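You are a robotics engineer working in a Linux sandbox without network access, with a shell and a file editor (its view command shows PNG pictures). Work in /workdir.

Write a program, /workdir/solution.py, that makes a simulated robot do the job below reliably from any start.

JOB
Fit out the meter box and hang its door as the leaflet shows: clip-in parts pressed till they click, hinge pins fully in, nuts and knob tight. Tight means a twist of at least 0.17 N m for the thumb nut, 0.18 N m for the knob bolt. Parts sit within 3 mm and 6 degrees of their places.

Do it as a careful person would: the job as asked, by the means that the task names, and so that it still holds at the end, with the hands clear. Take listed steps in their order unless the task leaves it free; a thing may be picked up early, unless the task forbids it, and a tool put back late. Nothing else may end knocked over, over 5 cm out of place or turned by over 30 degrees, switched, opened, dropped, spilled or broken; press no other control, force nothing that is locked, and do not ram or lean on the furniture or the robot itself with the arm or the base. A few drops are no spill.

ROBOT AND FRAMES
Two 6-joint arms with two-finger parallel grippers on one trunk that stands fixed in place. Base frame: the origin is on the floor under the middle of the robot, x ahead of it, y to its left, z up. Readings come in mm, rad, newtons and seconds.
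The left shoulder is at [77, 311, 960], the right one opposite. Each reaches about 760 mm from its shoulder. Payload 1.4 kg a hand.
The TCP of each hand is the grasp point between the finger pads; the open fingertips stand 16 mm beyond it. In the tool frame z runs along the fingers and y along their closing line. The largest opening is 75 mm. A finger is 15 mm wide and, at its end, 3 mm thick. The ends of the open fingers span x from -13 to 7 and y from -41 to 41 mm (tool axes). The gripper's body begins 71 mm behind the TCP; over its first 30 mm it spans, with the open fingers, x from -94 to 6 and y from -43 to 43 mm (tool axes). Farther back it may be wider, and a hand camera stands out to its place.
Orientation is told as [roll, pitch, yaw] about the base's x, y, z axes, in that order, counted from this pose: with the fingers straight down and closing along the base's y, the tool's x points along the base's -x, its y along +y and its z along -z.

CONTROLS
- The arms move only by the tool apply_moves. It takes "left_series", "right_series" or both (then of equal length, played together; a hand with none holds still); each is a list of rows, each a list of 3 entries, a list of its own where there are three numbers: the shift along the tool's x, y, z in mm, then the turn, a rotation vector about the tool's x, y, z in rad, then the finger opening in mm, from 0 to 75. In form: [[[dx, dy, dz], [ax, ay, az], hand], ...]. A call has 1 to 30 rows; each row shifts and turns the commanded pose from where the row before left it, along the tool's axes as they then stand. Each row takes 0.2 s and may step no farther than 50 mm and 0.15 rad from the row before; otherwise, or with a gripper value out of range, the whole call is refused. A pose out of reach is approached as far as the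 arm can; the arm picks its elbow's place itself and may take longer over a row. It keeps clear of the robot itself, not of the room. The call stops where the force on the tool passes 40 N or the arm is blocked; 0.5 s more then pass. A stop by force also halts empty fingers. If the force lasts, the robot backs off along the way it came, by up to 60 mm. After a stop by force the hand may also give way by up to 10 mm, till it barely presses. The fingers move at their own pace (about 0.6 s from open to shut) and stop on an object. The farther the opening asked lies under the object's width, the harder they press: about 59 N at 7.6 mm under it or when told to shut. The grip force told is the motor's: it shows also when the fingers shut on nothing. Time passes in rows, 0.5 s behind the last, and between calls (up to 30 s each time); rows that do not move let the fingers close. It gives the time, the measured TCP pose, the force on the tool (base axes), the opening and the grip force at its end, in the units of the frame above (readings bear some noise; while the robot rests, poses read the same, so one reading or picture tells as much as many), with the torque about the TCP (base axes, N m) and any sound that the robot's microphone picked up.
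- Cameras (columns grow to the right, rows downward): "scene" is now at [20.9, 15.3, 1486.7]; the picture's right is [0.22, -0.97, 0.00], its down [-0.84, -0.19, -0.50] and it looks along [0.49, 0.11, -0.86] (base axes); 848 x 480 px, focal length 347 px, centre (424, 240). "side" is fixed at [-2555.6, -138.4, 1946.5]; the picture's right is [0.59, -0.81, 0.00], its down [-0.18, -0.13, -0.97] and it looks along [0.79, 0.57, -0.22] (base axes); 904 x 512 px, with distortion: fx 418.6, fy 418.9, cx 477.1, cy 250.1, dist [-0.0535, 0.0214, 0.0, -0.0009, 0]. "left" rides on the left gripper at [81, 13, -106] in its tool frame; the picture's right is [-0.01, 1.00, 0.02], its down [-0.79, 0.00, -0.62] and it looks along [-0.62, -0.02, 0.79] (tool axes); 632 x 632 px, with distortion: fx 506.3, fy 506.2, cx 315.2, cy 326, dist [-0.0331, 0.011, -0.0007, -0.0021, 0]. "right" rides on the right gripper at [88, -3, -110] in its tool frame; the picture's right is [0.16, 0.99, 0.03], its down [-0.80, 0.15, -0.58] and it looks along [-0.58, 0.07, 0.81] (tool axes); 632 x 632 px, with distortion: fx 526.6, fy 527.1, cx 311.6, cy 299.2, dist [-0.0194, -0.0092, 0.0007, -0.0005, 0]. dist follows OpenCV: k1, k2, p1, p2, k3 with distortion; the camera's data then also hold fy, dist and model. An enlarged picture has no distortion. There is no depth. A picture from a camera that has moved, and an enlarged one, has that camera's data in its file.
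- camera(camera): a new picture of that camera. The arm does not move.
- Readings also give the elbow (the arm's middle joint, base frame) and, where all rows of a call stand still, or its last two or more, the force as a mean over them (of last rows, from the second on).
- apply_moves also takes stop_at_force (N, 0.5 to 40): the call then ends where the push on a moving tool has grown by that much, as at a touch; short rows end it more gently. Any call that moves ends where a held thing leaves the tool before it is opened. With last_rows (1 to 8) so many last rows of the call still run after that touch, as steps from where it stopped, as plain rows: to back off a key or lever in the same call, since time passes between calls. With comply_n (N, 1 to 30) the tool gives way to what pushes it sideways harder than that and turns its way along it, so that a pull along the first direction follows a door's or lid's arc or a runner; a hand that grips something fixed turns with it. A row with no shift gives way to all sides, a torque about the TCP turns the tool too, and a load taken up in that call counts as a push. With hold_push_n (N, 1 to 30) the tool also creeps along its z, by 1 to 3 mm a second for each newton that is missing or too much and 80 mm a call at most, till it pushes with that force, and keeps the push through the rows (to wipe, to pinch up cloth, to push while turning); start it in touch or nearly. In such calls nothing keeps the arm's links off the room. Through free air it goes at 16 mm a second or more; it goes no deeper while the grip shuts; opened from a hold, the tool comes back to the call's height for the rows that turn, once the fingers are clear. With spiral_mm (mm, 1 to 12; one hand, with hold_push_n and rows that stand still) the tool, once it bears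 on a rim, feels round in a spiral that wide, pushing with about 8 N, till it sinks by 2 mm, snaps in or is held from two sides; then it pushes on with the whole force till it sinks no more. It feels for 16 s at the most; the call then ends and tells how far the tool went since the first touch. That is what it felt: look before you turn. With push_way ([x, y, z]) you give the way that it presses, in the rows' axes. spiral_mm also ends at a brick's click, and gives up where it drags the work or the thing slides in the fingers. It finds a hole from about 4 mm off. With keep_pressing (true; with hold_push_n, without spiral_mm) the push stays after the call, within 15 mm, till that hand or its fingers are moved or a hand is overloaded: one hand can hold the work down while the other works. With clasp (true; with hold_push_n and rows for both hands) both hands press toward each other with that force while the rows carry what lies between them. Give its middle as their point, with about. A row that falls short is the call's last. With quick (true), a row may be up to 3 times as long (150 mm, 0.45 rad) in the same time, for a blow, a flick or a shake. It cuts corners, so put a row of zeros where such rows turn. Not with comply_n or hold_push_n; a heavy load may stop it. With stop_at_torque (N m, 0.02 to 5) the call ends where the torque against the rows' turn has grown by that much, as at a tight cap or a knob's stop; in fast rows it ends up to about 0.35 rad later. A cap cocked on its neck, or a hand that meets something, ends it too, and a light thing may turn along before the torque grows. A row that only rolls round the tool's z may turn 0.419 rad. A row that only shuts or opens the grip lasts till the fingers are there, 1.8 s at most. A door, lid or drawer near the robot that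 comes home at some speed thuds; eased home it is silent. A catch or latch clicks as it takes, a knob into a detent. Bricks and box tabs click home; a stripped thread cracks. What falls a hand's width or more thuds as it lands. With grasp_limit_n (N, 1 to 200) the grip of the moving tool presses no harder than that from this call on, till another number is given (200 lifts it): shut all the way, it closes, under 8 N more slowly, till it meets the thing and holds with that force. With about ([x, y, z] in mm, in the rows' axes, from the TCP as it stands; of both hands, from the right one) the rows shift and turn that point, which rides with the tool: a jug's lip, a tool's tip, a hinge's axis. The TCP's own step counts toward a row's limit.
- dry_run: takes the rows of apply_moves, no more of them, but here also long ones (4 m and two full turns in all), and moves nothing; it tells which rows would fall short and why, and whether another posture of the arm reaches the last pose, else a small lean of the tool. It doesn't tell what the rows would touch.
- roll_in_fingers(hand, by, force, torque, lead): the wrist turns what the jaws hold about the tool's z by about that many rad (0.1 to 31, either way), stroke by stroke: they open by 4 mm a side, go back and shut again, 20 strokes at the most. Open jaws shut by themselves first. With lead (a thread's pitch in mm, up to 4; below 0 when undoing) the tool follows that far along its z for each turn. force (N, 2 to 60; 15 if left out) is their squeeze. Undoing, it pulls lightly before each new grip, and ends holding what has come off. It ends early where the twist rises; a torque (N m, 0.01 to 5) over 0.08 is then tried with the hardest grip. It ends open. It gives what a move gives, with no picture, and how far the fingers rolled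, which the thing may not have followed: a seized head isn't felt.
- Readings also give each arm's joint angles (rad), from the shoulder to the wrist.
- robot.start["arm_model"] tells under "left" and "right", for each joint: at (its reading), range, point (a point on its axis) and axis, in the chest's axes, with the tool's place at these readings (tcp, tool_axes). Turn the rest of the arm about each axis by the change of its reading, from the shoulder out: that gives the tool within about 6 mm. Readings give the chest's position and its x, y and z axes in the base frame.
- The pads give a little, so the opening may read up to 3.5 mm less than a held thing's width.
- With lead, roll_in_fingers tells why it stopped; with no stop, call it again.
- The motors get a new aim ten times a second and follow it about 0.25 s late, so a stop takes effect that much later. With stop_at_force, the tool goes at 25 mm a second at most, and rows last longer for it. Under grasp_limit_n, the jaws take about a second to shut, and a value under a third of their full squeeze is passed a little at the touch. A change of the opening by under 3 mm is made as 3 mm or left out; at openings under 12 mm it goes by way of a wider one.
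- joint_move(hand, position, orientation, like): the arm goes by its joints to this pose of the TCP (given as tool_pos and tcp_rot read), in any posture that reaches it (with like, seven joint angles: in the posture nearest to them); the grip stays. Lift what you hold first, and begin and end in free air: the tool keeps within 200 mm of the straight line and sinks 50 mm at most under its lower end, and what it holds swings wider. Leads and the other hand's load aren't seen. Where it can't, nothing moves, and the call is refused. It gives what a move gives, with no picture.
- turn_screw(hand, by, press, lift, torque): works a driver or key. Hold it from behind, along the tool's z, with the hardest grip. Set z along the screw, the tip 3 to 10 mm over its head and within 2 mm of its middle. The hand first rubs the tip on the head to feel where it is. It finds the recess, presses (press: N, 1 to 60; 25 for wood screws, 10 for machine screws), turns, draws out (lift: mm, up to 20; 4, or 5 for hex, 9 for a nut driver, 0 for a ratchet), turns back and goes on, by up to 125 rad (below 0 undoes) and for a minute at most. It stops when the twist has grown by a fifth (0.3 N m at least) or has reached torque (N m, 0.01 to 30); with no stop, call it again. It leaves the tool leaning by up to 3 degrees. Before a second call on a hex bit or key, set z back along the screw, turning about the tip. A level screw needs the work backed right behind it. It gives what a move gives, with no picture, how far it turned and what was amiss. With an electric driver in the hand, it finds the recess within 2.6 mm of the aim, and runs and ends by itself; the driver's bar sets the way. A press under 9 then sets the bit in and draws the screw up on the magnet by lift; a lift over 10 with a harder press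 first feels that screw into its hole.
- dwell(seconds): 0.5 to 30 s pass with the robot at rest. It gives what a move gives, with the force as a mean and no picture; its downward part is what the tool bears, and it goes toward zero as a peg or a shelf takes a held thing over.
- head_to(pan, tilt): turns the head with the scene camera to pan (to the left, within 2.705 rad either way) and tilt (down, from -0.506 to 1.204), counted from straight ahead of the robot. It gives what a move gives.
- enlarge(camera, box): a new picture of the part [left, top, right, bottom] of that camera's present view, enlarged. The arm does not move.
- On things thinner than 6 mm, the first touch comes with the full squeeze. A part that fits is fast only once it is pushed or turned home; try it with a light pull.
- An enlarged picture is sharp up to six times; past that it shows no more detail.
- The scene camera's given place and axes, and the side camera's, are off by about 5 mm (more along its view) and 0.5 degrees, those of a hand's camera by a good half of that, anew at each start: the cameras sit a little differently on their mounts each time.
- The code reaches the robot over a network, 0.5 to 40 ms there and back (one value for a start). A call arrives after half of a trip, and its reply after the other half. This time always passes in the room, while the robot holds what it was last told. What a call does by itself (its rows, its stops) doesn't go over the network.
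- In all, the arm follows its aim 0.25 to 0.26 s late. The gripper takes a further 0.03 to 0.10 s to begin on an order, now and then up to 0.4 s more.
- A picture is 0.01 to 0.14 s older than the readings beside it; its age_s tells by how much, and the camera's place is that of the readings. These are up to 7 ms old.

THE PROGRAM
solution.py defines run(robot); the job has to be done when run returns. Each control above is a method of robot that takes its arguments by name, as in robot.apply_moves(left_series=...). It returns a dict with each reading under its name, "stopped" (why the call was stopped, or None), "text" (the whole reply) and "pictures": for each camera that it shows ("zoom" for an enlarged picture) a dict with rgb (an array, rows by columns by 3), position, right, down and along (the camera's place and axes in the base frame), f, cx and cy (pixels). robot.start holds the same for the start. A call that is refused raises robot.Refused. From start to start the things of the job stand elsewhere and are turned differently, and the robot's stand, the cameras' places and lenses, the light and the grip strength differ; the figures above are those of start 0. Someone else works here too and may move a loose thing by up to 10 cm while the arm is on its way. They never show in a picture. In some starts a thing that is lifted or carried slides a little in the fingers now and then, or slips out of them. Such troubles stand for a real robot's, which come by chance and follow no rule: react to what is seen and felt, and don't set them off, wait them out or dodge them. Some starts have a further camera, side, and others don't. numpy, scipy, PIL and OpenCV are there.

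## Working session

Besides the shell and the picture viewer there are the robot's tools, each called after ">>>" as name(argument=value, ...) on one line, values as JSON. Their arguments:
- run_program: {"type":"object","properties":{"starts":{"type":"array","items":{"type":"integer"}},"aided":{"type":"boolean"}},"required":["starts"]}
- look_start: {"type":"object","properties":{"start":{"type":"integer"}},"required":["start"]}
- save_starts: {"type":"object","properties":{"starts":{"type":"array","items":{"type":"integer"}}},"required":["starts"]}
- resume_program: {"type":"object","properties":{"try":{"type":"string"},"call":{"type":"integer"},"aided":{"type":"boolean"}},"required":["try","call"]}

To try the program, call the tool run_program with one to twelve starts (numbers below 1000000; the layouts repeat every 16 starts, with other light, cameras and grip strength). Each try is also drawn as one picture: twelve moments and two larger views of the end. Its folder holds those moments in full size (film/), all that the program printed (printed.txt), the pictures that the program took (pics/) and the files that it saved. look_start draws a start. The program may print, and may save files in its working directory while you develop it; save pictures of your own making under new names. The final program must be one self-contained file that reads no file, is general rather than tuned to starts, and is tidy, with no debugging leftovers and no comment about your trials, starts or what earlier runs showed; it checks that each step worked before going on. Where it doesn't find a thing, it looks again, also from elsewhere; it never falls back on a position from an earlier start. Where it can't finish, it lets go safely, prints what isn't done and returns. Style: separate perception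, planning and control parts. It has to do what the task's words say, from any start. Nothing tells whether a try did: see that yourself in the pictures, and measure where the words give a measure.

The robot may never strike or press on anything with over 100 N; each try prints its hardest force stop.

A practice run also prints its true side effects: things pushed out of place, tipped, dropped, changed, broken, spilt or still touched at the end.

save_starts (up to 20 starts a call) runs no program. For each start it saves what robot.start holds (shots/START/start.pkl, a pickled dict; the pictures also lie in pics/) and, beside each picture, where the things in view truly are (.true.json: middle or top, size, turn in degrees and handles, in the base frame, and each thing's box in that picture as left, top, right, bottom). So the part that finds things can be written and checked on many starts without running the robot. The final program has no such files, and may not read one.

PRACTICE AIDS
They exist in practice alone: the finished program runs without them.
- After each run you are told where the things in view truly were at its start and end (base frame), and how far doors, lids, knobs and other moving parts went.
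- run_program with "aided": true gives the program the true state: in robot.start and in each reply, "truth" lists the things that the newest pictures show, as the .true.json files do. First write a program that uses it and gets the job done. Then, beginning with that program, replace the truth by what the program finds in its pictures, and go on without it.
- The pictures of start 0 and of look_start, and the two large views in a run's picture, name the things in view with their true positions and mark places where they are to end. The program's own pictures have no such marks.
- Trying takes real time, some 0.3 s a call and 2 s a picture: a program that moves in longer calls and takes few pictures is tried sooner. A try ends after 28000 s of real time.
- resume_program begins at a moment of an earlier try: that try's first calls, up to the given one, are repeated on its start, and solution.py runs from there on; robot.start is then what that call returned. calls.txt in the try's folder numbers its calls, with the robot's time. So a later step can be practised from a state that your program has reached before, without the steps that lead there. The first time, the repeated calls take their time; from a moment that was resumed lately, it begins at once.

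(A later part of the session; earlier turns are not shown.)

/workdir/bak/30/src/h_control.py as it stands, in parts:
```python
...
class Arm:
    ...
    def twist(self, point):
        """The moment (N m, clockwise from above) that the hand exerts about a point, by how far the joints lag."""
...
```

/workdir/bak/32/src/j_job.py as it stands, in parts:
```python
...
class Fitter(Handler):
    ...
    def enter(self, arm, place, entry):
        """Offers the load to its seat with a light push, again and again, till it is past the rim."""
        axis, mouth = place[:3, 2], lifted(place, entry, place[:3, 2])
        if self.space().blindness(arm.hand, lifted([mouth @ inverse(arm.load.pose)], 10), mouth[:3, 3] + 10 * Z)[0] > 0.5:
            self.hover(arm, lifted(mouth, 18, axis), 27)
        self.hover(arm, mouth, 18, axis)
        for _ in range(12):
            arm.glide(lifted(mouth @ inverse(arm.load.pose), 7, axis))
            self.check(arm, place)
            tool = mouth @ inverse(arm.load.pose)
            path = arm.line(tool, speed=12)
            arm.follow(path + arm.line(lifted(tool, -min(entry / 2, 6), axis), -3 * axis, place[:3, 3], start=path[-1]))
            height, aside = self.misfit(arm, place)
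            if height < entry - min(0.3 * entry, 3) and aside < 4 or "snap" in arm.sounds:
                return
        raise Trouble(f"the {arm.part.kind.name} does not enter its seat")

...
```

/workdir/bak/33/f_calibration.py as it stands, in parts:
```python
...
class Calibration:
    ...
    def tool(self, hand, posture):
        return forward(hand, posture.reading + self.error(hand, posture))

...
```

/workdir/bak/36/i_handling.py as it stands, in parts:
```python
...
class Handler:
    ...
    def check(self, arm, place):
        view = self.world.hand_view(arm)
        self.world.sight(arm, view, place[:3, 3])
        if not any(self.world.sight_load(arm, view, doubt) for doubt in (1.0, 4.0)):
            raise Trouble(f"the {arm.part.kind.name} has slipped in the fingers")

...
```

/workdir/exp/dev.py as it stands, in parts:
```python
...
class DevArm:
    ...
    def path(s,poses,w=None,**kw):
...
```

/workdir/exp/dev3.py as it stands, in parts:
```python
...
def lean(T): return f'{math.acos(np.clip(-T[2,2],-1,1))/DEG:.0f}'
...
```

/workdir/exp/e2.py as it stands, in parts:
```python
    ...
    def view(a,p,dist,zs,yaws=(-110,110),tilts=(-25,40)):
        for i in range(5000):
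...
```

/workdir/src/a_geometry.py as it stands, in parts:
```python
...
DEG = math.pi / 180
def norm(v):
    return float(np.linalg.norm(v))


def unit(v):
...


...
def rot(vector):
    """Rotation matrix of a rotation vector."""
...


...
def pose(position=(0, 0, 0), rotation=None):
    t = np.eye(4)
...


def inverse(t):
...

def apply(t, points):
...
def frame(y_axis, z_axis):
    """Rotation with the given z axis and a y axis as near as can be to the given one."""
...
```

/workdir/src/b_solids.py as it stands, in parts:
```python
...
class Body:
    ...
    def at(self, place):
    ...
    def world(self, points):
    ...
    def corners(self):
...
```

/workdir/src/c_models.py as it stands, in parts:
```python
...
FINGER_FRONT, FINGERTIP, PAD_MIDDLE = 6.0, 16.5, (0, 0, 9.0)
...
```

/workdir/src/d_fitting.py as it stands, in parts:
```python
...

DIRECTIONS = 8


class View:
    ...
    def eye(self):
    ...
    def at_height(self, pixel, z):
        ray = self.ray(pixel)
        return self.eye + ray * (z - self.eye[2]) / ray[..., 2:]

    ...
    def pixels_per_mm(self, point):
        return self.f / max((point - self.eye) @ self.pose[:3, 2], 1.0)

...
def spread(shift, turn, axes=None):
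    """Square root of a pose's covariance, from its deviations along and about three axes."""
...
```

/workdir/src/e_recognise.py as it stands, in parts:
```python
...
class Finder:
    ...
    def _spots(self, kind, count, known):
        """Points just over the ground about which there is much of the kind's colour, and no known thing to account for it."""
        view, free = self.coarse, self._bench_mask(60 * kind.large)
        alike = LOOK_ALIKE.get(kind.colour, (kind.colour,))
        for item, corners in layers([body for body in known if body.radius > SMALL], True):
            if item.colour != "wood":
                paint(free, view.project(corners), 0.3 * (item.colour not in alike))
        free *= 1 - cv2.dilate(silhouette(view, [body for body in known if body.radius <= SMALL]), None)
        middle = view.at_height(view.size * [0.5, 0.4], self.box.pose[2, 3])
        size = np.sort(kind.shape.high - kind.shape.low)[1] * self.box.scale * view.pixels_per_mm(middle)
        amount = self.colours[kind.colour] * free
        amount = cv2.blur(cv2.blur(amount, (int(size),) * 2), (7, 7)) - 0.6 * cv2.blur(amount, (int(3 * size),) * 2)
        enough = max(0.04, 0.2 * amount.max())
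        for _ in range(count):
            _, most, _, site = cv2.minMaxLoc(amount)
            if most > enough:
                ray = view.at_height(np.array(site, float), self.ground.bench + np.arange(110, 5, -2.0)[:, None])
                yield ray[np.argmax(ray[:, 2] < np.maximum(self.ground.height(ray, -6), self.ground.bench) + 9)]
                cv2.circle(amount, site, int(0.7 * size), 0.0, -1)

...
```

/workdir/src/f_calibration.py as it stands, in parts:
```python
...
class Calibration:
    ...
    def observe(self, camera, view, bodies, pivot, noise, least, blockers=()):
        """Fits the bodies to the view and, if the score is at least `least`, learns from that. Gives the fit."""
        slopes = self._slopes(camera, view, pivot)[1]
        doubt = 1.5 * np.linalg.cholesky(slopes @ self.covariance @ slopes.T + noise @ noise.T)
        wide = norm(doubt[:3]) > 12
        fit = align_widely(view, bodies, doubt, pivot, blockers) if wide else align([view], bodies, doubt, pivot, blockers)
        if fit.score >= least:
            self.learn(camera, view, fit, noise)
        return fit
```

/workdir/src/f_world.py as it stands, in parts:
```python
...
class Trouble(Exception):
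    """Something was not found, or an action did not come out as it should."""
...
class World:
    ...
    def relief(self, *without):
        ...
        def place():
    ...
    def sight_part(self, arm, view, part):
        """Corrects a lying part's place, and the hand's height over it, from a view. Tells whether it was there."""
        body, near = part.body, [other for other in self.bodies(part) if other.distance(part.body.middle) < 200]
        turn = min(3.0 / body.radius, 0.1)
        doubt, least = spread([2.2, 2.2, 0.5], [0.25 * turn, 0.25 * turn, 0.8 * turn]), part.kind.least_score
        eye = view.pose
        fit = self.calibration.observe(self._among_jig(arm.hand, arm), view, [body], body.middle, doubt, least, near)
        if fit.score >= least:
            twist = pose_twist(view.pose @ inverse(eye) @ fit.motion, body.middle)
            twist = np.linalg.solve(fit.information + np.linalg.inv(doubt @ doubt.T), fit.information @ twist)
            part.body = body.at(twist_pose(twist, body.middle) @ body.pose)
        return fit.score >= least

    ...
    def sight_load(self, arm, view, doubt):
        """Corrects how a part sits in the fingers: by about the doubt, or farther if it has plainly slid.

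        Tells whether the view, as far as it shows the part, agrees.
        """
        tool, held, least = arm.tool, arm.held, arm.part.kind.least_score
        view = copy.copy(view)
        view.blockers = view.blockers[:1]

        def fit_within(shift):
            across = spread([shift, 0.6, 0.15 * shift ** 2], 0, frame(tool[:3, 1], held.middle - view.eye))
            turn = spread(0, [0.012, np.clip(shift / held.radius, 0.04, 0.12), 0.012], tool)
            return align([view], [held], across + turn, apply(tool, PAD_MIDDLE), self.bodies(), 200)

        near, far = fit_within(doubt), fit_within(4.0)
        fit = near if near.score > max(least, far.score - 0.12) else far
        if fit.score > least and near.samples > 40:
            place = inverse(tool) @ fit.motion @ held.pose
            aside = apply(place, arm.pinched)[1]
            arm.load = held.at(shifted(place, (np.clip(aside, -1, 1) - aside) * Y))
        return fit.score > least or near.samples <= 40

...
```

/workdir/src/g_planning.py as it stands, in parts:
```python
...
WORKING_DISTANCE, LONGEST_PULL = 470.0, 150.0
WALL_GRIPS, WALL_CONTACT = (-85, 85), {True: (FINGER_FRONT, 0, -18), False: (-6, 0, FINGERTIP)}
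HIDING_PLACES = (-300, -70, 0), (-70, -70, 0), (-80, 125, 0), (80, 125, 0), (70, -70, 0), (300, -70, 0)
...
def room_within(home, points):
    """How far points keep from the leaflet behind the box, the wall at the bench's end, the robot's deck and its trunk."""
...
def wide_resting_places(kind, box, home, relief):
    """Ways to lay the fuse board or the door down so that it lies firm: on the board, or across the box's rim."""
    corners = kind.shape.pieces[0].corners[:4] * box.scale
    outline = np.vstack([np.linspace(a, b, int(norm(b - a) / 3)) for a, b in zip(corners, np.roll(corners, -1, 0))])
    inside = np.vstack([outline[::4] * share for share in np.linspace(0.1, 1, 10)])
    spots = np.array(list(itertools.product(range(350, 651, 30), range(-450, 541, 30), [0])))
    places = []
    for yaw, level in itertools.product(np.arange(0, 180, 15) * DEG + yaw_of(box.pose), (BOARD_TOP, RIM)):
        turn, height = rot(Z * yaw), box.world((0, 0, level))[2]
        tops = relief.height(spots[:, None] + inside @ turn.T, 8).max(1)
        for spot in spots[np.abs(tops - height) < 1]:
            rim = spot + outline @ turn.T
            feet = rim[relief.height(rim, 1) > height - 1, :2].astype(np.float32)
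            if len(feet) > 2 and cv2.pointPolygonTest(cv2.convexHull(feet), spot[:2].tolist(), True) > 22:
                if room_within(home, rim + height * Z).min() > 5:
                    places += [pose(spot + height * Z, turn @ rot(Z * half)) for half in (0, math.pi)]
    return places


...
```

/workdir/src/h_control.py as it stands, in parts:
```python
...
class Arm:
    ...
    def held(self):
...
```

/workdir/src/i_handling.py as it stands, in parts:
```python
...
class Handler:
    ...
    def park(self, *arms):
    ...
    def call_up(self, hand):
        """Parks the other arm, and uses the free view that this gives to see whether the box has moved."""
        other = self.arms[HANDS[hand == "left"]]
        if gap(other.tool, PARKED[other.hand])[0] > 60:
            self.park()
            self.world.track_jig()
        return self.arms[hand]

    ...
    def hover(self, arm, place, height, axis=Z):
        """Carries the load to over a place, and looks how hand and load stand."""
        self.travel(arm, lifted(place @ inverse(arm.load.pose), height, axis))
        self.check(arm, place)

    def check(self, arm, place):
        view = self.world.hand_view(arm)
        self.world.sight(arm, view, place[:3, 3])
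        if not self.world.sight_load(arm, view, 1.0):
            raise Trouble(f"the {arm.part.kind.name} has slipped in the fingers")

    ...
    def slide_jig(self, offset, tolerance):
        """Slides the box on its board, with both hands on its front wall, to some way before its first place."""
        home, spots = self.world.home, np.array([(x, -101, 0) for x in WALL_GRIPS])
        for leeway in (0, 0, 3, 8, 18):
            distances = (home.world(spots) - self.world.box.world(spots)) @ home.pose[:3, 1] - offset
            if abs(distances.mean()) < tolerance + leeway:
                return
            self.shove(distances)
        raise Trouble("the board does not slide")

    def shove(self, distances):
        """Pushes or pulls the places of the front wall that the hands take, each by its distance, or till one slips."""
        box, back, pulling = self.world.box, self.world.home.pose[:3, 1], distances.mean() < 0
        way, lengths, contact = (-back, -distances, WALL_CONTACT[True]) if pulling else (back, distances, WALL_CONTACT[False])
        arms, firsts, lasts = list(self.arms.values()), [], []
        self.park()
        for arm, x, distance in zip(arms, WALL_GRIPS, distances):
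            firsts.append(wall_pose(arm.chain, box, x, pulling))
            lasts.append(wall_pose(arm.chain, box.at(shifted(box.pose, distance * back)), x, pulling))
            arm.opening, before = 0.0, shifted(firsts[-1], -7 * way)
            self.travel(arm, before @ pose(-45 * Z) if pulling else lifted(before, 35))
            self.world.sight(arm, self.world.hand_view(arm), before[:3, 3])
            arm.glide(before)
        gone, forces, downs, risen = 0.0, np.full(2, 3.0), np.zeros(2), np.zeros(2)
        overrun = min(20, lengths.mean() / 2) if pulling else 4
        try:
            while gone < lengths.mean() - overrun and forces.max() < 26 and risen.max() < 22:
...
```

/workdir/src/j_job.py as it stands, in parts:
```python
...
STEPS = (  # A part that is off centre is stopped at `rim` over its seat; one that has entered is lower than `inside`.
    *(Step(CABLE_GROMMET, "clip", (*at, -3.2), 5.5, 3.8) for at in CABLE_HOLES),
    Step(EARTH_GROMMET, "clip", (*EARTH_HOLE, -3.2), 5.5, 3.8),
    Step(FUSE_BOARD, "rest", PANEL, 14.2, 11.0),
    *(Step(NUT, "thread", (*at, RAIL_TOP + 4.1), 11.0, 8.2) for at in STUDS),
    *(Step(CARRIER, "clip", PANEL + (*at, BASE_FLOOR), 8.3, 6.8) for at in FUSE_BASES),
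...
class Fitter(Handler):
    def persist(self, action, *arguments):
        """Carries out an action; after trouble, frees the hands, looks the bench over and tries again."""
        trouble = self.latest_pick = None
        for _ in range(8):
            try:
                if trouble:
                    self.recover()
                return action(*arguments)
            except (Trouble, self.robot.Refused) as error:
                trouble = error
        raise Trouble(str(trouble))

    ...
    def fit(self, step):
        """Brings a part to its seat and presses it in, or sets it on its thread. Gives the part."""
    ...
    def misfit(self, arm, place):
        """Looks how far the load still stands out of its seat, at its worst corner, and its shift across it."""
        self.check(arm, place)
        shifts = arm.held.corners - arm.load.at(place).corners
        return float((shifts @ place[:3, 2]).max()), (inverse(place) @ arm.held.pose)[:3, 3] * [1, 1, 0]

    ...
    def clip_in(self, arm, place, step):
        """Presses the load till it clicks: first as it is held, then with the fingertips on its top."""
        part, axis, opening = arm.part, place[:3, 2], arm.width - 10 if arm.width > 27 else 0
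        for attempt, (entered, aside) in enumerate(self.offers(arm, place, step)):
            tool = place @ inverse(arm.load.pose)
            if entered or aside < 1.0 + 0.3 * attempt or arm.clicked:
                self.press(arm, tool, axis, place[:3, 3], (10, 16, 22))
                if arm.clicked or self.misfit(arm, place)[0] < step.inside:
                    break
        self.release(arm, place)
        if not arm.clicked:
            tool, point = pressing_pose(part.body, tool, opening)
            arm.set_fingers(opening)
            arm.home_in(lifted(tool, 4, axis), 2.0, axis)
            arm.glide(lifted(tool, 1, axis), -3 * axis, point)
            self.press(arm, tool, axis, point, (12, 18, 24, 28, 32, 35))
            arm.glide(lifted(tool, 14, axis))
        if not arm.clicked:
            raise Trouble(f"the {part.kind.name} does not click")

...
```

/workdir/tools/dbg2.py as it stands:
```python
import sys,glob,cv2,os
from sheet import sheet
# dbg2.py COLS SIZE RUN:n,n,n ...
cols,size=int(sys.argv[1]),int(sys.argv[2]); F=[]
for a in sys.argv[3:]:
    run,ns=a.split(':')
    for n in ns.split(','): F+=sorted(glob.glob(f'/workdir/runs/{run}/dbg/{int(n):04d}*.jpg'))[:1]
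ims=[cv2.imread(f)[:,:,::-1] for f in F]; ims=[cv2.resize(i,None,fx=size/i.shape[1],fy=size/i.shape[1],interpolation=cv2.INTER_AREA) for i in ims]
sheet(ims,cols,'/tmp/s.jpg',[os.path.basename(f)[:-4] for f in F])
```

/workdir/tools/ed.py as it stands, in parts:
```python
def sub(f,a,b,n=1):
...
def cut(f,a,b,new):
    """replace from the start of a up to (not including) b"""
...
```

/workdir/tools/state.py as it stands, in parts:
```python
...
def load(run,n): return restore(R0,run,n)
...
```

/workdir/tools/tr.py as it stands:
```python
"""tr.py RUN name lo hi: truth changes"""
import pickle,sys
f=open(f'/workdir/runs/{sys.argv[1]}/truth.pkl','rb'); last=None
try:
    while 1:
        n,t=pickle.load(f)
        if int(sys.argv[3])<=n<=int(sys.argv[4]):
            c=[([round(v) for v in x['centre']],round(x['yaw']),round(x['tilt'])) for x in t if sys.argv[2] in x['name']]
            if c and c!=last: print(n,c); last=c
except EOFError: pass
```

```bash
cd /workdir/tools && export OMP_NUM_THREADS=1 && cat > /tmp/t3.py <<'E'
import sys; sys.path.insert(0,'/workdir/tools')
from state import *
S=pickle.load(open('/workdir/data/loads2.pkl','rb'))
for s in S:
    if 'pin' in s['name']:
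        L=s['load']; ax=L[:3,2]; cam=s['mounts'][0][:3,3]; T=s['tools'][s['first']+1]
        tr=[t for t in s['tru'][s['first']+1::2] if t is not None]
        print(s['run'][-2:],s['pick'],s['hand'][0],'side',s['k']-14,'views',len(s['ns'])-s['first'],'axis in tool',ax.round(2),'view angle %.0f'%(math.acos(abs(unit(cam-L[:3,3])@ax))/DEG),'lean',lean(T),'closing z %.2f'%T[2,1],'grip at %.1f'%apply(inverse(L),PAD_MIDDLE)[2],'last',None if s['tru'][-1] is None else s['tru'][-1].round())
E
python3 /tmp/t3.py
```

```text
19 1274 l side 0 views 3 axis in tool [-0.88  0.   -0.48] view angle 75 lean 64 closing z -0.86 grip at 53.6 last [1. 0. 0.]
19 1297 l side 1 views 9 axis in tool [-0.96  0.01 -0.29] view angle 86 lean 76 closing z 0.96 grip at 51.3 last [-1. -0.  0.]
20 1030 l side 0 views 24 axis in tool [-0.83 -0.   -0.56] view angle 71 lean 44 closing z -0.50 grip at 55.1 last [-41.  -0.  -3.]
20 1116 l side 0 views 24 axis in tool [ 0.9  -0.01 -0.43] view angle 24 lean 33 closing z 0.26 grip at 55.0 last [-41.  -0.  -2.]
20 1201 l side 0 views 3 axis in tool [-0.92 -0.   -0.38] view angle 82 lean 27 closing z -0.26 grip at 54.3 last [1. 0. 0.]
20 1244 r side 1 views 7 axis in tool [ 0.7  -0.   -0.71] view angle 9 lean 47 closing z -0.24 grip at 56.7 last [0. 0. 0.]
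22 1284 l side 0 views 3 axis in tool [-0.81 -0.   -0.59] view angle 70 lean 40 closing z -0.26 grip at 52.0 last [0. 0. 0.]
22 1345 r side 1 views 24 axis in tool [ 0.7  -0.   -0.71] view angle 9 lean 47 closing z -0.25 grip at 51.4 last [ 8.  3. -6.]
22 1428 r side 1 views 7 axis in tool [ 0.79  0.01 -0.61] view angle 14 lean 40 closing z -0.26 grip at 52.9 last [-1.  0.  0.]
23 978 l side 0 views 13 axis in tool [-0.76 -0.   -0.65] view angle 63 lean 50 closing z -0.50 grip at 54.2 last [-43.  10.  -1.]
23 1046 l side 0 views 24 axis in tool [-0.87 -0.01 -0.5 ] view angle 73 lean 34 closing z -0.26 grip at 53.2 last [-39.   1.  -1.]
23 1129 l side 0 views 24 axis in tool [ 0.81 -0.   -0.58] view angle 18 lean 38 closing z 0.25 grip at 53.7 last [-11.   3.  -6.]
23 1214 l side 0 views 25 axis in tool [ 0.88 -0.   -0.48] view angle 23 lean 33 closing z 0.25 grip at 50.6 last [1. 0. 0.]
23 1305 r side 1 views 14 axis in tool [ 0.62  0.   -0.78] view angle 6 lean 51 closing z 0.00 grip at 53.9 last [8. 0. 0.]
23 1370 r side 1 views 3 axis in tool [-0.88 -0.01 -0.47] view angle 75 lean 29 closing z -0.00 grip at 52.1 last [-0.  0.  0.]
21 979 l side 0 views 10 axis in tool [-0.87 -0.02 -0.49] view angle 72 lean 34 closing z -0.26 grip at 56.1 last [1. 0. 0.]
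21 1036 r side 1 views 24 axis in tool [-0.92 -0.   -0.39] view angle 82 lean 49 closing z 0.70 grip at 55.6 last [0. 0. 0.]
24 1015 l side 0 views 3 axis in tool [-0.96  0.   -0.26] view angle 89 lean 33 closing z -0.50 grip at 53.9 last [1. 1. 1.]
24 1042 l side 1 views 4 axis in tool [-0.96  0.   -0.27] view angle 90 lean 75 closing z 0.96 grip at 51.0 last [-1. -0.  0.]
26 1112 l side 0 views 5 axis in tool [-0.71  0.   -0.7 ] view angle 62 lean 51 closing z -0.49 grip at 54.1 last None
26 1161 r side 1 views 3 axis in tool [-0.79  0.   -0.61] view angle 68 lean 47 closing z 0.49 grip at 53.2 last [-0. -0.  0.]
25 1182 l side 0 views 3 axis in tool [-0.89 -0.   -0.46] view angle 76 lean 31 closing z -0.26 grip at 53.5 last [ 1. -0.  1.]
25 1207 l side 1 views 11 axis in tool [-0.96 -0.02 -0.29] view angle 87 lean 75 closing z 0.97 grip at 49.2 last [-1.  1.  1.]
28 991 l side 0 views 3 axis in tool [-0.88 -0.   -0.47] view angle 77 lean 32 closing z -0.26 grip at 51.4 last [1. 0. 0.]
28 1033 r side 1 views 7 axis in tool [-0.87 -0.01 -0.49] view angle 77 lean 77 closing z 0.97 grip at 50.9 last [0. 0. 0.]
29 1411 l side 0 views 9 axis in tool [-0.97  0.01 -0.26] view angle 89 lean 75 closing z -0.96 grip at 49.9 last [0. 0. 0.]
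29 1448 l side 1 views 7 axis in tool [-0.97  0.   -0.25] view angle 90 lean 75 closing z 0.96 grip at 50.1 last [-0.  0.  0.]
```

```bash
cd /workdir/tools && export OMP_NUM_THREADS=1 && cat > /tmp/t4.py <<'E'
import sys,pickle,numpy as np
S=pickle.load(open('/workdir/data/loads2.pkl','rb'))
f=lambda v:' '.join(f'{x:5.1f}' for x in v)
for s in S:
    if f"{s['run'][-2:]}@{s['pick']}" in sys.argv[1:]:
        print(s['run'],s['pick'],s['name'])
        for n,e,t,o,w in list(zip(s['ns'],s['est'],s['tru'],s['offs'],s['ws'][1:]))[s['first']:][:int(sys.argv[1])]:
            print(n,'tip',f(o[0]),'| rot',f(o[1]),'| mid',f(e),'| true',f(t) if t is not None else '',w)
E
python3 /tmp/t4.py 24 21@1036; python3 /tmp/t4.py 8 23@1046 20@1030 21@979; python3 dbg2.py 3 520 044_start21:1036,1041,1043,1051 042_start23:1051 042_start20:1035
```

```text
044_start21 1036 hinge pin
1040 tip  48.2  -1.0  -3.7 | rot  -0.6  -0.2  -0.0 | mid  48.2  -1.0  -3.6 | true  50.0  -1.4  -3.0 9.4
1042 tip  41.8   0.0  -1.9 | rot  -0.2  -0.0  -0.3 | mid  41.8  -0.2  -1.9 | true  43.0  -0.9  -1.0 9.4
1044 tip  49.6  -0.5  -0.9 | rot  -0.3   0.2   0.0 | mid  49.6  -0.5  -1.0 | true  51.0  -1.5   0.0 9.4
1046 tip  41.7   1.0   2.2 | rot   0.3   0.5  -0.1 | mid  41.7   0.9   1.9 | true  43.1   0.1   3.0 9.4
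1048 tip  49.2  -0.9  -0.6 | rot   0.0   0.5   0.2 | mid  49.2  -0.8  -0.9 | true  51.0  -1.5  -1.0 9.4
1050 tip  41.9  -1.7  -3.5 | rot  -0.5  -0.5  -0.5 | mid  41.9  -2.0  -3.2 | true  42.9  -2.9  -2.0 9.4
1052 tip  50.8  -0.2  -0.5 | rot  -0.1   0.2  -0.2 | mid  50.8  -0.3  -0.6 | true  52.1  -0.6   0.0 9.4
1054 tip  41.7  -0.4  -0.5 | rot  -0.2  -0.1  -0.4 | mid  41.7  -0.6  -0.4 | true  43.0  -1.9   0.0 9.4
1056 tip  47.2  -1.6   2.3 | rot   0.1   0.3   0.3 | mid  47.2  -1.4   2.1 | true  49.0  -2.3   3.0 9.4
1058 tip  41.7  -1.7  -0.9 | rot  -0.5  -0.2  -0.3 | mid  41.7  -1.9  -0.8 | true  42.9  -2.9   0.0 9.4
1060 tip  50.7  -0.4  -0.1 | rot  -0.2  -0.1  -0.2 | mid  50.7  -0.5  -0.0 | true  52.0  -1.6   0.0 9.4
1062 tip  41.6  -1.5  -0.3 | rot  -0.5  -0.0  -0.1 | mid  41.6  -1.6  -0.3 | true  42.9  -2.9   1.0 9.4
1064 tip  50.4  -0.5  -2.4 | rot  -0.6   0.1   0.0 | mid  50.4  -0.5  -2.5 | true  51.1  -0.5  -2.0 9.4
1066 tip  25.7  -4.9   3.9 | rot   0.4   2.4   3.3 | mid  25.7  -3.2   2.6 | true  27.0  -0.8   1.0 9.4
1068 tip  26.1  -7.2   5.7 | rot   0.5   2.9   4.5 | mid  26.1  -4.9   4.2 | true  29.0  -0.9   1.0 9.4
1070 tip  25.6  -5.9   4.8 | rot   0.3   2.6   3.6 | mid  25.6  -4.0   3.4 | true  29.0  -0.9   1.0 9.4
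1072 tip  40.7  -1.4   1.0 | rot   0.0   1.5   1.2 | mid  40.7  -0.8   0.2 | true  44.1   0.0  -1.0 9.4
1074 tip  41.6   0.9  -3.8 | rot  -0.8   0.2  -0.6 | mid  41.6   0.6  -3.9 | true  42.2   1.2  -4.0 9.4
1076 tip  51.1   3.6  -0.5 | rot  -0.2   0.1  -0.5 | mid  51.1   3.3  -0.6 | true  51.4   3.5  -1.0 9.4
1078 tip  41.7   1.8  -2.3 | rot  -0.5   0.0  -0.5 | mid  41.7   1.5  -2.3 | true  41.2   1.2  -2.0 9.4
1080 tip  51.1   2.6  -0.2 | rot   0.2  -0.2  -0.4 | mid  51.1   2.4  -0.1 | true  51.3   2.5   0.0 9.4
1082 tip  28.3  -2.2   1.8 | rot   0.1   0.0   0.4 | mid  28.3  -2.0   1.8 | true  28.0  -0.8   1.0 9.4
1084 tip   1.4   0.9  -1.1 | rot   0.6  -0.3  -0.2 | mid   1.4   0.8  -0.9 | true   0.0   0.2   0.0 9.4
1086 tip   1.4   1.0  -1.0 | rot   0.4  -0.1  -0.3 | mid   1.4   0.8  -0.9 | true   0.0   0.2   0.0 9.4
042_start20 1030 hinge pin
1034 tip -49.1  -2.5  -0.5 | rot  -0.3  -0.8  -1.3 | mid -49.1  -1.8  -0.9 | true -48.9  -1.9  -1.0 9.3
1036 tip -41.7   0.2  -0.8 | rot  -0.1   0.5   0.4 | mid -41.7  -0.0  -0.5 | true -40.8  -0.2   0.0 9.3
1038 tip -50.7  -1.1  -4.9 | rot  -0.4   0.1  -0.1 | mid -50.7  -1.0  -4.8 | true -49.9  -0.9  -5.0 9.3
1040 tip -41.5  -1.3  -3.2 | rot  -0.4  -0.2  -0.2 | mid -41.5  -1.2  -3.3 | true -40.8  -0.2  -3.0 9.3
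1042 tip -50.0  -2.0  -4.1 | rot  -0.5   0.5   0.1 | mid -50.0  -2.1  -3.8 | true -49.9  -1.9  -4.0 9.3
1044 tip -25.8  -2.6   3.7 | rot   0.5  -1.4  -1.8 | mid -25.8  -1.7   3.0 | true -24.8   0.2   1.0 9.3
1046 tip -51.7   2.2   0.8 | rot   0.3   0.7   0.5 | mid -51.7   1.9   1.2 | true -50.8   2.1   0.0 9.3
1048 tip -41.8   2.3  -0.3 | rot   0.0   0.5   0.8 | mid -41.8   1.9  -0.0 | true -40.7   2.8   0.0 9.3
042_start23 1046 hinge pin
1050 tip -46.7  -1.2   0.9 | rot   0.2  -0.5  -0.2 | mid -46.7  -1.1   0.7 | true -46.0  -1.1   0.0 8.6
1052 tip -40.0  -1.7  -1.7 | rot  -0.4  -0.1   0.2 | mid -40.0  -1.8  -1.7 | true -39.9  -1.5  -2.0 8.6
1054 tip -46.1  -1.0  -0.3 | rot  -0.1   0.3   0.1 | mid -46.1  -1.0  -0.2 | true -46.0  -1.1  -1.0 8.6
1056 tip -40.0  -2.7  -2.3 | rot  -0.5  -0.1   0.1 | mid -40.0  -2.7  -2.3 | true -39.8  -2.5  -3.0 8.6
1058 tip -47.2   0.1  -0.2 | rot   0.1   0.4  -0.2 | mid -47.2   0.2  -0.0 | true -47.1  -0.2   0.0 8.6
1060 tip -19.5  -1.9   3.6 | rot   0.9  -1.1  -1.3 | mid -19.5  -1.3   3.1 | true -19.0   0.3   0.0 8.6
1062 tip -48.5   0.3   1.1 | rot   0.3   0.6   0.5 | mid -48.5   0.1   1.4 | true -48.1   0.7  -1.0 8.6
1064 tip -40.1   1.8  -2.5 | rot   0.1   0.7   0.6 | mid -40.1   1.5  -2.2 | true -40.3   2.5  -4.0 8.6
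044_start21 979 hinge pin
983 tip -50.1  -0.4   0.2 | rot   0.2  -1.2  -0.3 | mid -50.1  -0.2  -0.4 | true -49.2  -0.1  -2.0 9.4
985 tip -42.2   0.0  -0.9 | rot  -0.1  -0.8   0.4 | mid -42.2  -0.2  -1.3 | true -42.1   0.4  -2.0 9.4
987 tip -49.1  -1.1   0.3 | rot  -0.2  -0.5   0.0 | mid -49.1  -1.1   0.0 | true -48.2  -0.2  -1.0 9.4
989 tip -42.0  -0.4   0.4 | rot  -0.2  -0.1   0.5 | mid -42.0  -0.7   0.3 | true -41.1   0.3   0.0 9.4
991 tip -48.0  -0.5   0.9 | rot  -0.1  -0.3   0.2 | mid -48.0  -0.6   0.7 | true -47.2  -0.3   0.0 9.4
993 tip -42.1   0.6   1.0 | rot  -0.1  -0.1   0.2 | mid -42.1   0.5   0.9 | true -41.0   1.3   0.0 9.4
995 tip -48.7  -1.2   0.6 | rot  -0.2   0.2   0.0 | mid -48.7  -1.2   0.7 | true -48.2  -1.2   0.0 9.4
997 tip -26.8  -1.4   4.0 | rot   0.1  -1.4  -0.6 | mid -26.8  -1.1   3.3 | true -26.1   0.2   1.0 9.4
```

```bash
cd /workdir/tools && export OMP_NUM_THREADS=1 && cat > /tmp/t3.py <<'E'
import sys; sys.path.insert(0,'/workdir/tools')
from state import *
S=pickle.load(open('/workdir/data/loads2.pkl','rb'))
f=lambda v:' '.join(f'{x:4.1f}' for x in v)
for kind in sys.argv[1:]:
  for s in S:
    if kind in s['name']:
        L=s['load']; T=s['tools'][s['first']+1]; cam=(T@s['mounts'][0])[:3,3]; st=STEPS[s['k']]; R=rot(-Z*math.pi/2)
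        E=[e-t for e,t in list(zip(s['est'],s['tru']))[s['first']:][:2] if t is not None]
        if E:
            e=np.mean(E,0); u=unit((T@L)[:3,3]-cam)@R
            print(s['run'][-2:],s['pick'],s['hand'][0],'w%.0f'%s['ws'][0],'views',len(s['ns'])-s['first'],'lean',lean(T),'sight',f(u),'| err',f(e),'| along %.1f across %.1f'%(e@u,norm(e-(e@u)*u)))
E
python3 /tmp/t3.py carrier switch
```

```text
19 962 r w28 views 2 lean 52 sight -1.0  0.1 -0.3 | err -1.2 -0.6 -1.4 | along 1.5 across 1.3
19 987 r w28 views 2 lean 59 sight -1.0  0.1 -0.1 | err -0.1 -0.4 -1.1 | along 0.2 across 1.2
19 1033 l w10 views 4 lean 33 sight  0.2  0.8 -0.5 | err -0.2 -1.0 -0.5 | along -0.6 across 1.0
20 706 r w10 views 2 lean 21 sight -0.1  0.7 -0.7 | err  0.1  2.2 -2.4 | along 3.2 across 0.6
20 747 r w28 views 2 lean 54 sight -1.0 -0.1 -0.2 | err  0.4 -0.0 -1.9 | along 0.0 across 2.0
20 772 r w10 views 2 lean 13 sight -0.1  0.7 -0.7 | err  0.5  0.1 -0.7 | along 0.6 across 0.7
22 933 r w9 views 26 lean 37 sight -0.1  0.9 -0.4 | err  0.1 -2.9 -0.1 | along -2.6 across 1.4
22 1029 r w9 views 4 lean 28 sight -0.1  0.8 -0.6 | err -0.3  0.8 -1.2 | along 1.4 across 0.6
22 1059 l w9 views 2 lean 35 sight  0.0  0.9 -0.5 | err -0.5  0.2 -1.2 | along 0.8 across 1.1
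22 1101 r w27 views 2 lean 47 sight -1.0 -0.1 -0.3 | err  0.2 -1.1 -1.4 | along 0.3 across 1.8
23 748 r w27 views 2 lean 62 sight -1.0  0.0 -0.1 | err  0.5  0.5 -0.8 | along -0.4 across 1.0
23 793 r w27 views 2 lean 62 sight -1.0  0.0 -0.1 | err  2.0 -0.5 -1.5 | along -1.8 across 1.7
23 819 r w9 views 2 lean 12 sight -0.0  0.6 -0.8 | err  1.0 -0.9 -1.1 | along 0.3 across 1.7
21 746 l w10 views 2 lean 21 sight -0.0  0.7 -0.7 | err  0.2  1.6 -2.2 | along 2.7 across 0.6
21 767 l w29 views 2 lean 28 sight  0.8  0.0 -0.6 | err  1.3 -0.3 -1.9 | along 2.2 across 0.8
21 791 r w10 views 4 lean 25 sight -0.1  0.8 -0.6 | err  0.1 -2.2 -0.2 | along -1.6 across 1.5
24 740 l w10 views 2 lean 10 sight  0.1  0.6 -0.8 | err -0.1 -0.5  0.0 | along -0.3 across 0.4
24 764 l w29 views 2 lean 22 sight  0.8 -0.1 -0.6 | err  1.2 -1.0 -2.1 | along 2.4 across 1.2
24 809 r w10 views 2 lean 31 sight  0.0  0.8 -0.5 | err -0.3  0.0 -2.1 | along 1.2 across 1.8
26 812 l w9 views 2 lean 32 sight -0.0  0.9 -0.5 | err -0.1 -0.2 -0.9 | along 0.3 across 0.8
26 835 r w9 views 2 lean 38 sight -0.1  0.9 -0.4 | err -0.0  0.3 -1.0 | along 0.8 across 0.7
26 882 l w27 views 2 lean 45 sight  0.9  0.0 -0.3 | err  2.0 -0.3 -1.6 | along 2.4 across 0.9
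25 807 l w9 views 2 lean 12 sight  0.0  0.6 -0.8 | err  0.1  0.3 -1.6 | along 1.5 across 0.8
25 897 l w9 views 2 lean 12 sight  0.0  0.6 -0.8 | err -0.6  0.6 -1.4 | along 1.4 across 0.8
25 956 l w9 views 2 lean 12 sight  0.0  0.6 -0.8 | err  0.6 -0.1 -1.8 | along 1.4 across 1.3
28 703 l w9 views 2 lean 13 sight  0.0  0.7 -0.7 | err -0.6 -0.4 -2.0 | along 1.2 across 1.7
28 728 r w27 views 2 lean 60 sight -1.0 -0.2 -0.1 | err -0.3 -1.2 -1.8 | along 0.6 across 2.1
28 776 l w9 views 2 lean 11 sight  0.0  0.6 -0.8 | err -0.8 -0.4 -1.4 | along 0.8 across 1.5
29 741 l w10 views 2 lean 13 sight  0.2  0.6 -0.7 | err -0.6 -0.2 -1.4 | along 0.7 across 1.3
29 783 r w28 views 2 lean 64 sight -1.0  0.2  0.0 | err -1.1 -0.3 -1.5 | along 1.0 across 1.5
29 845 l w10 views 14 lean 13 sight  0.2  0.6 -0.7 | err -1.2  0.8 -1.3 | along 1.2 across 1.5
29 932 l w28 views 3 lean 12 sight -0.3  0.2 -1.0 | err 11.7 -0.7 -7.4 | along 3.9 across 13.3
29 1203 l w10 views 2 lean 37 sight  0.3  0.8 -0.5 | err -0.0  0.0 -1.2 | along 0.6 across 1.1
19 1110 l w16 views 6 lean 29 sight  0.2  0.8 -0.6 | err  0.4 -2.2  1.2 | along -2.3 across 0.9
20 839 l w17 views 11 lean 24 sight  0.0  0.8 -0.6 | err  0.0 -2.7  0.8 | along -2.6 across 1.1
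20 924 l w17 views 2 lean 14 sight  0.1  0.7 -0.7 | err  1.7  0.9 -2.1 | along 2.2 across 1.8
22 1188 l w16 views 2 lean 19 sight  0.0  0.7 -0.7 | err  0.1 -1.8  1.2 | along -2.1 across 0.4
23 881 r w16 views 2 lean 38 sight  0.0  0.9 -0.5 | err  0.9 -1.0  0.6 | along -1.1 across 0.9
21 856 l w17 views 2 lean 8 sight -0.0  0.6 -0.8 | err -0.3 -0.8 -0.1 | along -0.4 across 0.8
24 914 l w17 views 2 lean 8 sight  0.1  0.6 -0.8 | err  0.2 -0.5 -0.8 | along 0.3 across 0.9
26 958 l w16 views 2 lean 15 sight  0.0  0.7 -0.7 | err -0.8 -2.2  0.7 | along -2.0 across 1.4
25 1062 l w16 views 2 lean 15 sight  0.0  0.7 -0.7 | err -0.2 -1.8 -0.6 | along -0.8 across 1.7
28 866 l w16 views 2 lean 8 sight  0.0  0.6 -0.8 | err -1.0 -1.6 -0.3 | along -0.8 across 1.7
29 1290 l w16 views 2 lean 15 sight  0.2  0.7 -0.7 | err  0.6 -1.5 -0.1 | along -0.7 across 1.4
```

```bash
cd /workdir/tools && export OMP_NUM_THREADS=1 && python3 tr.py 045_start28 "fuse board" 290 335; python3 dbg2.py 3 520 045_start28:300,305,329; sed -n 298,306p ../runs/045_start28/calls.txt
```

```text
290 [([559, -107, 767], 94, 0)]
296 [([556, -108, 789], 94, 1)]
298 [([433, 119, 861], 34, 1)]
299 [([432, 119, 856], 34, 1)]
301 [([436, 122, 834], 34, 1)]
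302 [([443, 127, 822], 33, 19)]
333 [([443, 128, 822], 33, 19)]
334 [([443, 129, 845], 33, 20)]
298 499.7 s apply_moves
299 500.4 s apply_moves
300 500.5 s camera
301 503.4 s apply_moves
302 505.0 s apply_moves
303 506.3 s apply_moves
304 507.5 s apply_moves
305 507.5 s camera
306 511.3 s apply_moves
```

View /tmp/s.jpg

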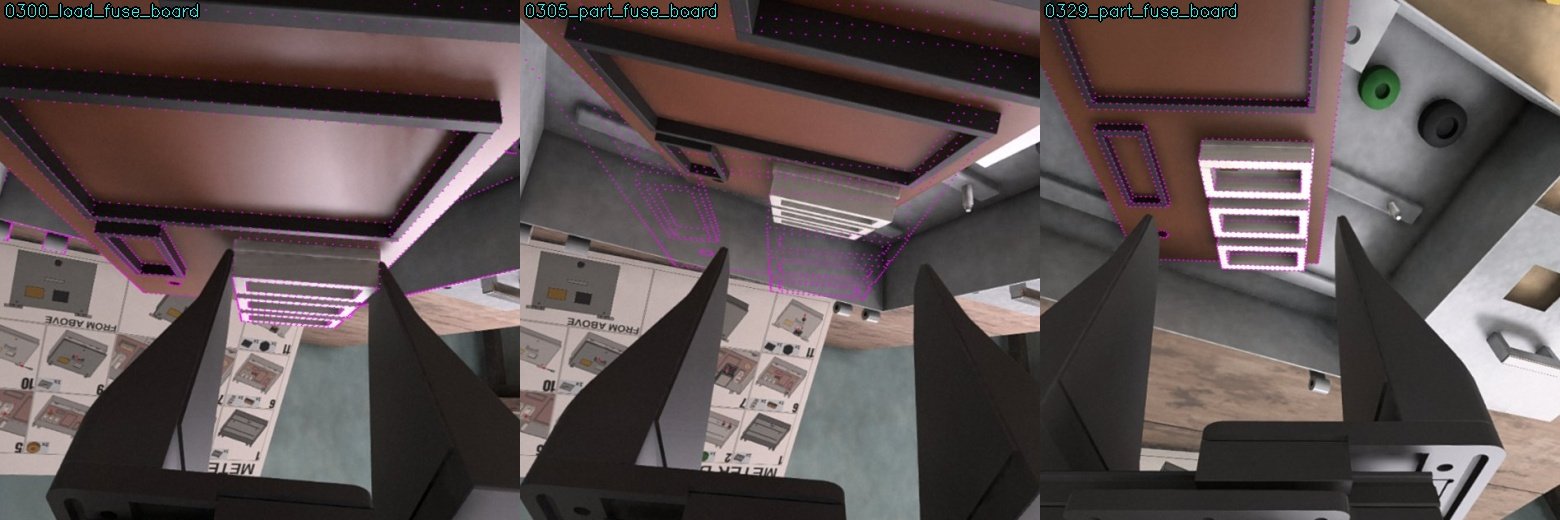

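```bash
cd /workdir/tools && export OMP_NUM_THREADS=1 && python3 q.py 045_start25 834 && cat > /tmp/e.py <<'E'
import sys; sys.path.insert(0,'/workdir/tools')
from ed import *
# firm support for wide parts
sub('src/g_planning.py','''    spots = np.array(list(itertools.product(range(350, 651, 30), range(-450, 541, 30), [0])))
''','''    sole = outline.clip(corners[0] + (9, 9, 0), corners[2] - (9, 9, 0))
    spots = np.array(list(itertools.product(range(350, 651, 30), range(-450, 541, 30), [0])))
''')
sub('src/g_planning.py','''            rim = spot + outline @ turn.T
            feet = rim[relief.height(rim, 1) > height - 1, :2].astype(np.float32)
''','''            feet = spot + sole @ turn.T
            feet = feet[relief.height(feet, 1) > height - 1, :2].astype(np.float32)
''')
sub('src/g_planning.py','room_within(home, rim + height * Z)','room_within(home, spot + outline @ turn.T + height * Z)')
# level views
sub('src/d_fitting.py','''        ray = self.ray(pixel)
        return self.eye + ray * (z - self.eye[2]) / ray[..., 2:]''','''        """Where a pixel's ray comes down to a height; far away if it does not point down."""
        ray = self.ray(pixel)
        return self.eye + ray * (z - self.eye[2]) / np.minimum(ray[..., 2:], -0.02)''')
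sub('src/d_fitting.py','''max((point - self.eye) @ self.pose[:3, 2], 1.0)''','''max((point - self.eye) @ self.pose[:3, 2], NEAREST)''')
sub('src/d_fitting.py','''DIRECTIONS = 8
''','''DIRECTIONS, NEAREST = 8, 110.0
''')
sub('src/e_recognise.py','''        size = np.sort(kind.shape.high - kind.shape.low)[1] * self.box.scale * view.pixels_per_mm(middle)
''','''        size = max(np.sort(kind.shape.high - kind.shape.low)[1] * self.box.scale * view.pixels_per_mm(middle), 10)
''')
# thin fits
sub('src/f_calibration.py','''        if fit.score >= least:
''','''        if fit.samples < 150 and norm(fit.twist[:3]) > 6.5:
            fit.score = 0.0
        if fit.score >= least:
''')
sub('src/f_calibration.py','''        """Fits the bodies to the view and, if the score is at least `least`, learns from that. Gives the fit."""''',
'''        """Fits the bodies to the view and, if the score is at least `least`, learns from that. Gives the fit.

        A large correction that rests on few edges is not believed.
        """''')
# in-hand estimate
sub('src/f_world.py','''            across = spread([shift, 0.6, 0.15 * shift ** 2], 0, frame(tool[:3, 1], held.middle - view.eye))
            turn = spread(0, [0.012, np.clip(shift / held.radius, 0.04, 0.12), 0.012], tool)
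''','''            across = spread([shift, min(shift, 0.6), 0.15 * shift ** 2], 0, frame(tool[:3, 1], held.middle - view.eye))
            pivoting = min(shift / min(held.radius, 22), 0.12)
            turn = spread(0, np.minimum(pivoting * np.array([0.5, 1, 0.5]), [0.012, 1, 0.012]), tool)
''')
sub('src/f_world.py','''far.score - 0.12) else far''','''far.score - (0.2 if doubt < 1 else 0.12)) else far''')
sub('src/i_handling.py','''        self.check(arm, place)

    def check(self, arm, place):''','''        self.check(arm, place, 1.0)

    def check(self, arm, place, doubt=0.3):''')
sub('src/i_handling.py','''self.world.sight_load(arm, view, 1.0)''','''self.world.sight_load(arm, view, doubt)''')
sub('src/j_job.py','''        shifts = arm.held.corners - arm.load.at(place).corners
        return float((shifts @ place[:3, 2]).max()), (inverse(place) @ arm.held.pose)[:3, 3] * [1, 1, 0]''','''        held, seated = arm.held, arm.load.at(place)
        height = float(((held.corners - seated.corners) @ place[:3, 2]).max())
        return height, (held.middle - seated.middle) @ place[:3, :3] * [1, 1, 0]''')
sub('src/j_job.py','''                if arm.clicked or self.misfit(arm, place)[0] < step.inside:
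                    break
''','''                height, aside = (0, 0) if arm.clicked else self.misfit(arm, place)
                if height < step.inside and norm(aside) < 3:
                    break
''')
sub('src/j_job.py','for _ in range(8):','for _ in range(12):')
# sliding the board: toward the goal, sideways too
cut('src/i_handling.py','''        home, spots = self.world.home, np.array([(x, -101, 0) for x in WALL_GRIPS])''','''        self.park()
        for arm, x, distance''','''        home, spots = self.world.home, np.array([(x, -101, 0) for x in WALL_GRIPS])
        for leeway in (0, 0, 3, 8, 18):
            shifts = home.world(spots) - offset * home.pose[:3, 1] - self.world.box.world(spots)
            aside, ahead, _ = shifts.mean(0) @ home.pose[:3, :3]
            if abs(ahead) < tolerance + leeway:
                return
            way = home.pose[:3, :3] @ unit([np.clip(aside / abs(ahead), -0.2, 0.2), np.sign(ahead), 0])
            self.shove(way, shifts @ way, ahead < 0)
        raise Trouble("the board does not slide")

    def shove(self, way, lengths, pulling):
        """Pushes or pulls the places of the front wall that the hands take, each by its length, or till one slips."""
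        box, contact, arms, firsts, lasts = self.world.box, WALL_CONTACT[pulling], list(self.arms.values()), [], []
''')
sub('src/i_handling.py','''for arm, x, distance in zip(arms, WALL_GRIPS, distances):''','''for arm, x, length in zip(arms, WALL_GRIPS, lengths):''')
sub('src/i_handling.py','''distance * back''','''length * way''')
sub('src/g_planning.py','(-85, 85)','(-98, 98)')
E
cat ed.py; python3 /tmp/e.py; sed -n '/def slide_jig/,/^def centred/p' ../src/i_handling.py
```

```text
833 left tcp [323. -40. 782.] cam [210.  30. 755.] wrist [209.  26. 893.] lean 65 q [-61.  37. 141. -59. -28. -14.] margin 0.11 off [ 0.2  0.6  0.3 -2.  -0.4 -0.9]
def sub(f,a,b,n=1):
    f='/workdir/'+f; s=open(f).read(); assert a in s,(f,a); open(f,'w').write(s.replace(a,b,n))
def cut(f,a,b,new):
    """replace from the start of a up to (not including) b"""
    f='/workdir/'+f; s=open(f).read(); i=s.index(a); j=s.index(b,i+1) if b else len(s); open(f,'w').write(s[:i]+new+s[j:])
    def slide_jig(self, offset, tolerance):
        """Slides the box on its board, with both hands on its front wall, to some way before its first place."""
        home, spots = self.world.home, np.array([(x, -101, 0) for x in WALL_GRIPS])
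        for leeway in (0, 0, 3, 8, 18):
            shifts = home.world(spots) - offset * home.pose[:3, 1] - self.world.box.world(spots)
            aside, ahead, _ = shifts.mean(0) @ home.pose[:3, :3]
            if abs(ahead) < tolerance + leeway:
                return
            way = home.pose[:3, :3] @ unit([np.clip(aside / abs(ahead), -0.2, 0.2), np.sign(ahead), 0])
            self.shove(way, shifts @ way, ahead < 0)
        raise Trouble("the board does not slide")

    def shove(self, way, lengths, pulling):
        """Pushes or pulls the places of the front wall that the hands take, each by its length, or till one slips."""
        box, contact, arms, firsts, lasts = self.world.box, WALL_CONTACT[pulling], list(self.arms.values()), [], []
        self.park()
        for arm, x, length in zip(arms, WALL_GRIPS, lengths):
            firsts.append(wall_pose(arm.chain, box, x, pulling))
            lasts.append(wall_pose(arm.chain, box.at(shifted(box.pose, length * way)), x, pulling))
            arm.opening, before = 0.0, shifted(firsts[-1], -7 * way)
            self.travel(arm, before @ pose(-45 * Z) if pulling else lifted(before, 35))
            self.world.sight(arm, self.world.hand_view(arm), before[:3, 3])
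            arm.glide(before)
        gone, forces, downs, risen = 0.0, np.full(2, 3.0), np.zeros(2), np.zeros(2)
        overrun = min(20, lengths.mean() / 2) if pulling else 4
        try:
            while gone < lengths.mean() - overrun and forces.max() < 26 and risen.max() < 22:
                share = min((gone + 8) / lengths.mean(), 1)
                tools = [blend(first, last, share) for first, last in zip(firsts, lasts)]
                drive({arm: arm.line(tool, force * way - down * Z, apply(tool, contact), speed=15)
                       for arm, tool, force, down in zip(arms, tools, forces, downs)})
                moved = np.array([apply(arm.tool, contact) - apply(first, contact) for arm, first in zip(arms, firsts)])
                reached, risen = moved @ way - 0.1 * forces, moved[:, 2]
                gone, forces = max(reached.mean(), 0), np.maximum(forces + np.clip(0.2 * (share * lengths - reached), -1.5, 1.5), 2)
                downs = np.clip(downs + 0.15 * risen, 0, 8)
        finally:
            drive({arm: arm.line(shifted(arm.tool, -10 * way)) for arm in arms})
            self.world.move_jig(pose(gone * way))
            for arm in arms:
                arm.fly([arm.target, arm.chain.reach_for(lifted(arm.tool @ pose(-12 * Z), 42))])
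            self.park()
            self.world.track_jig(20.0)


def centred(found, planned):
```

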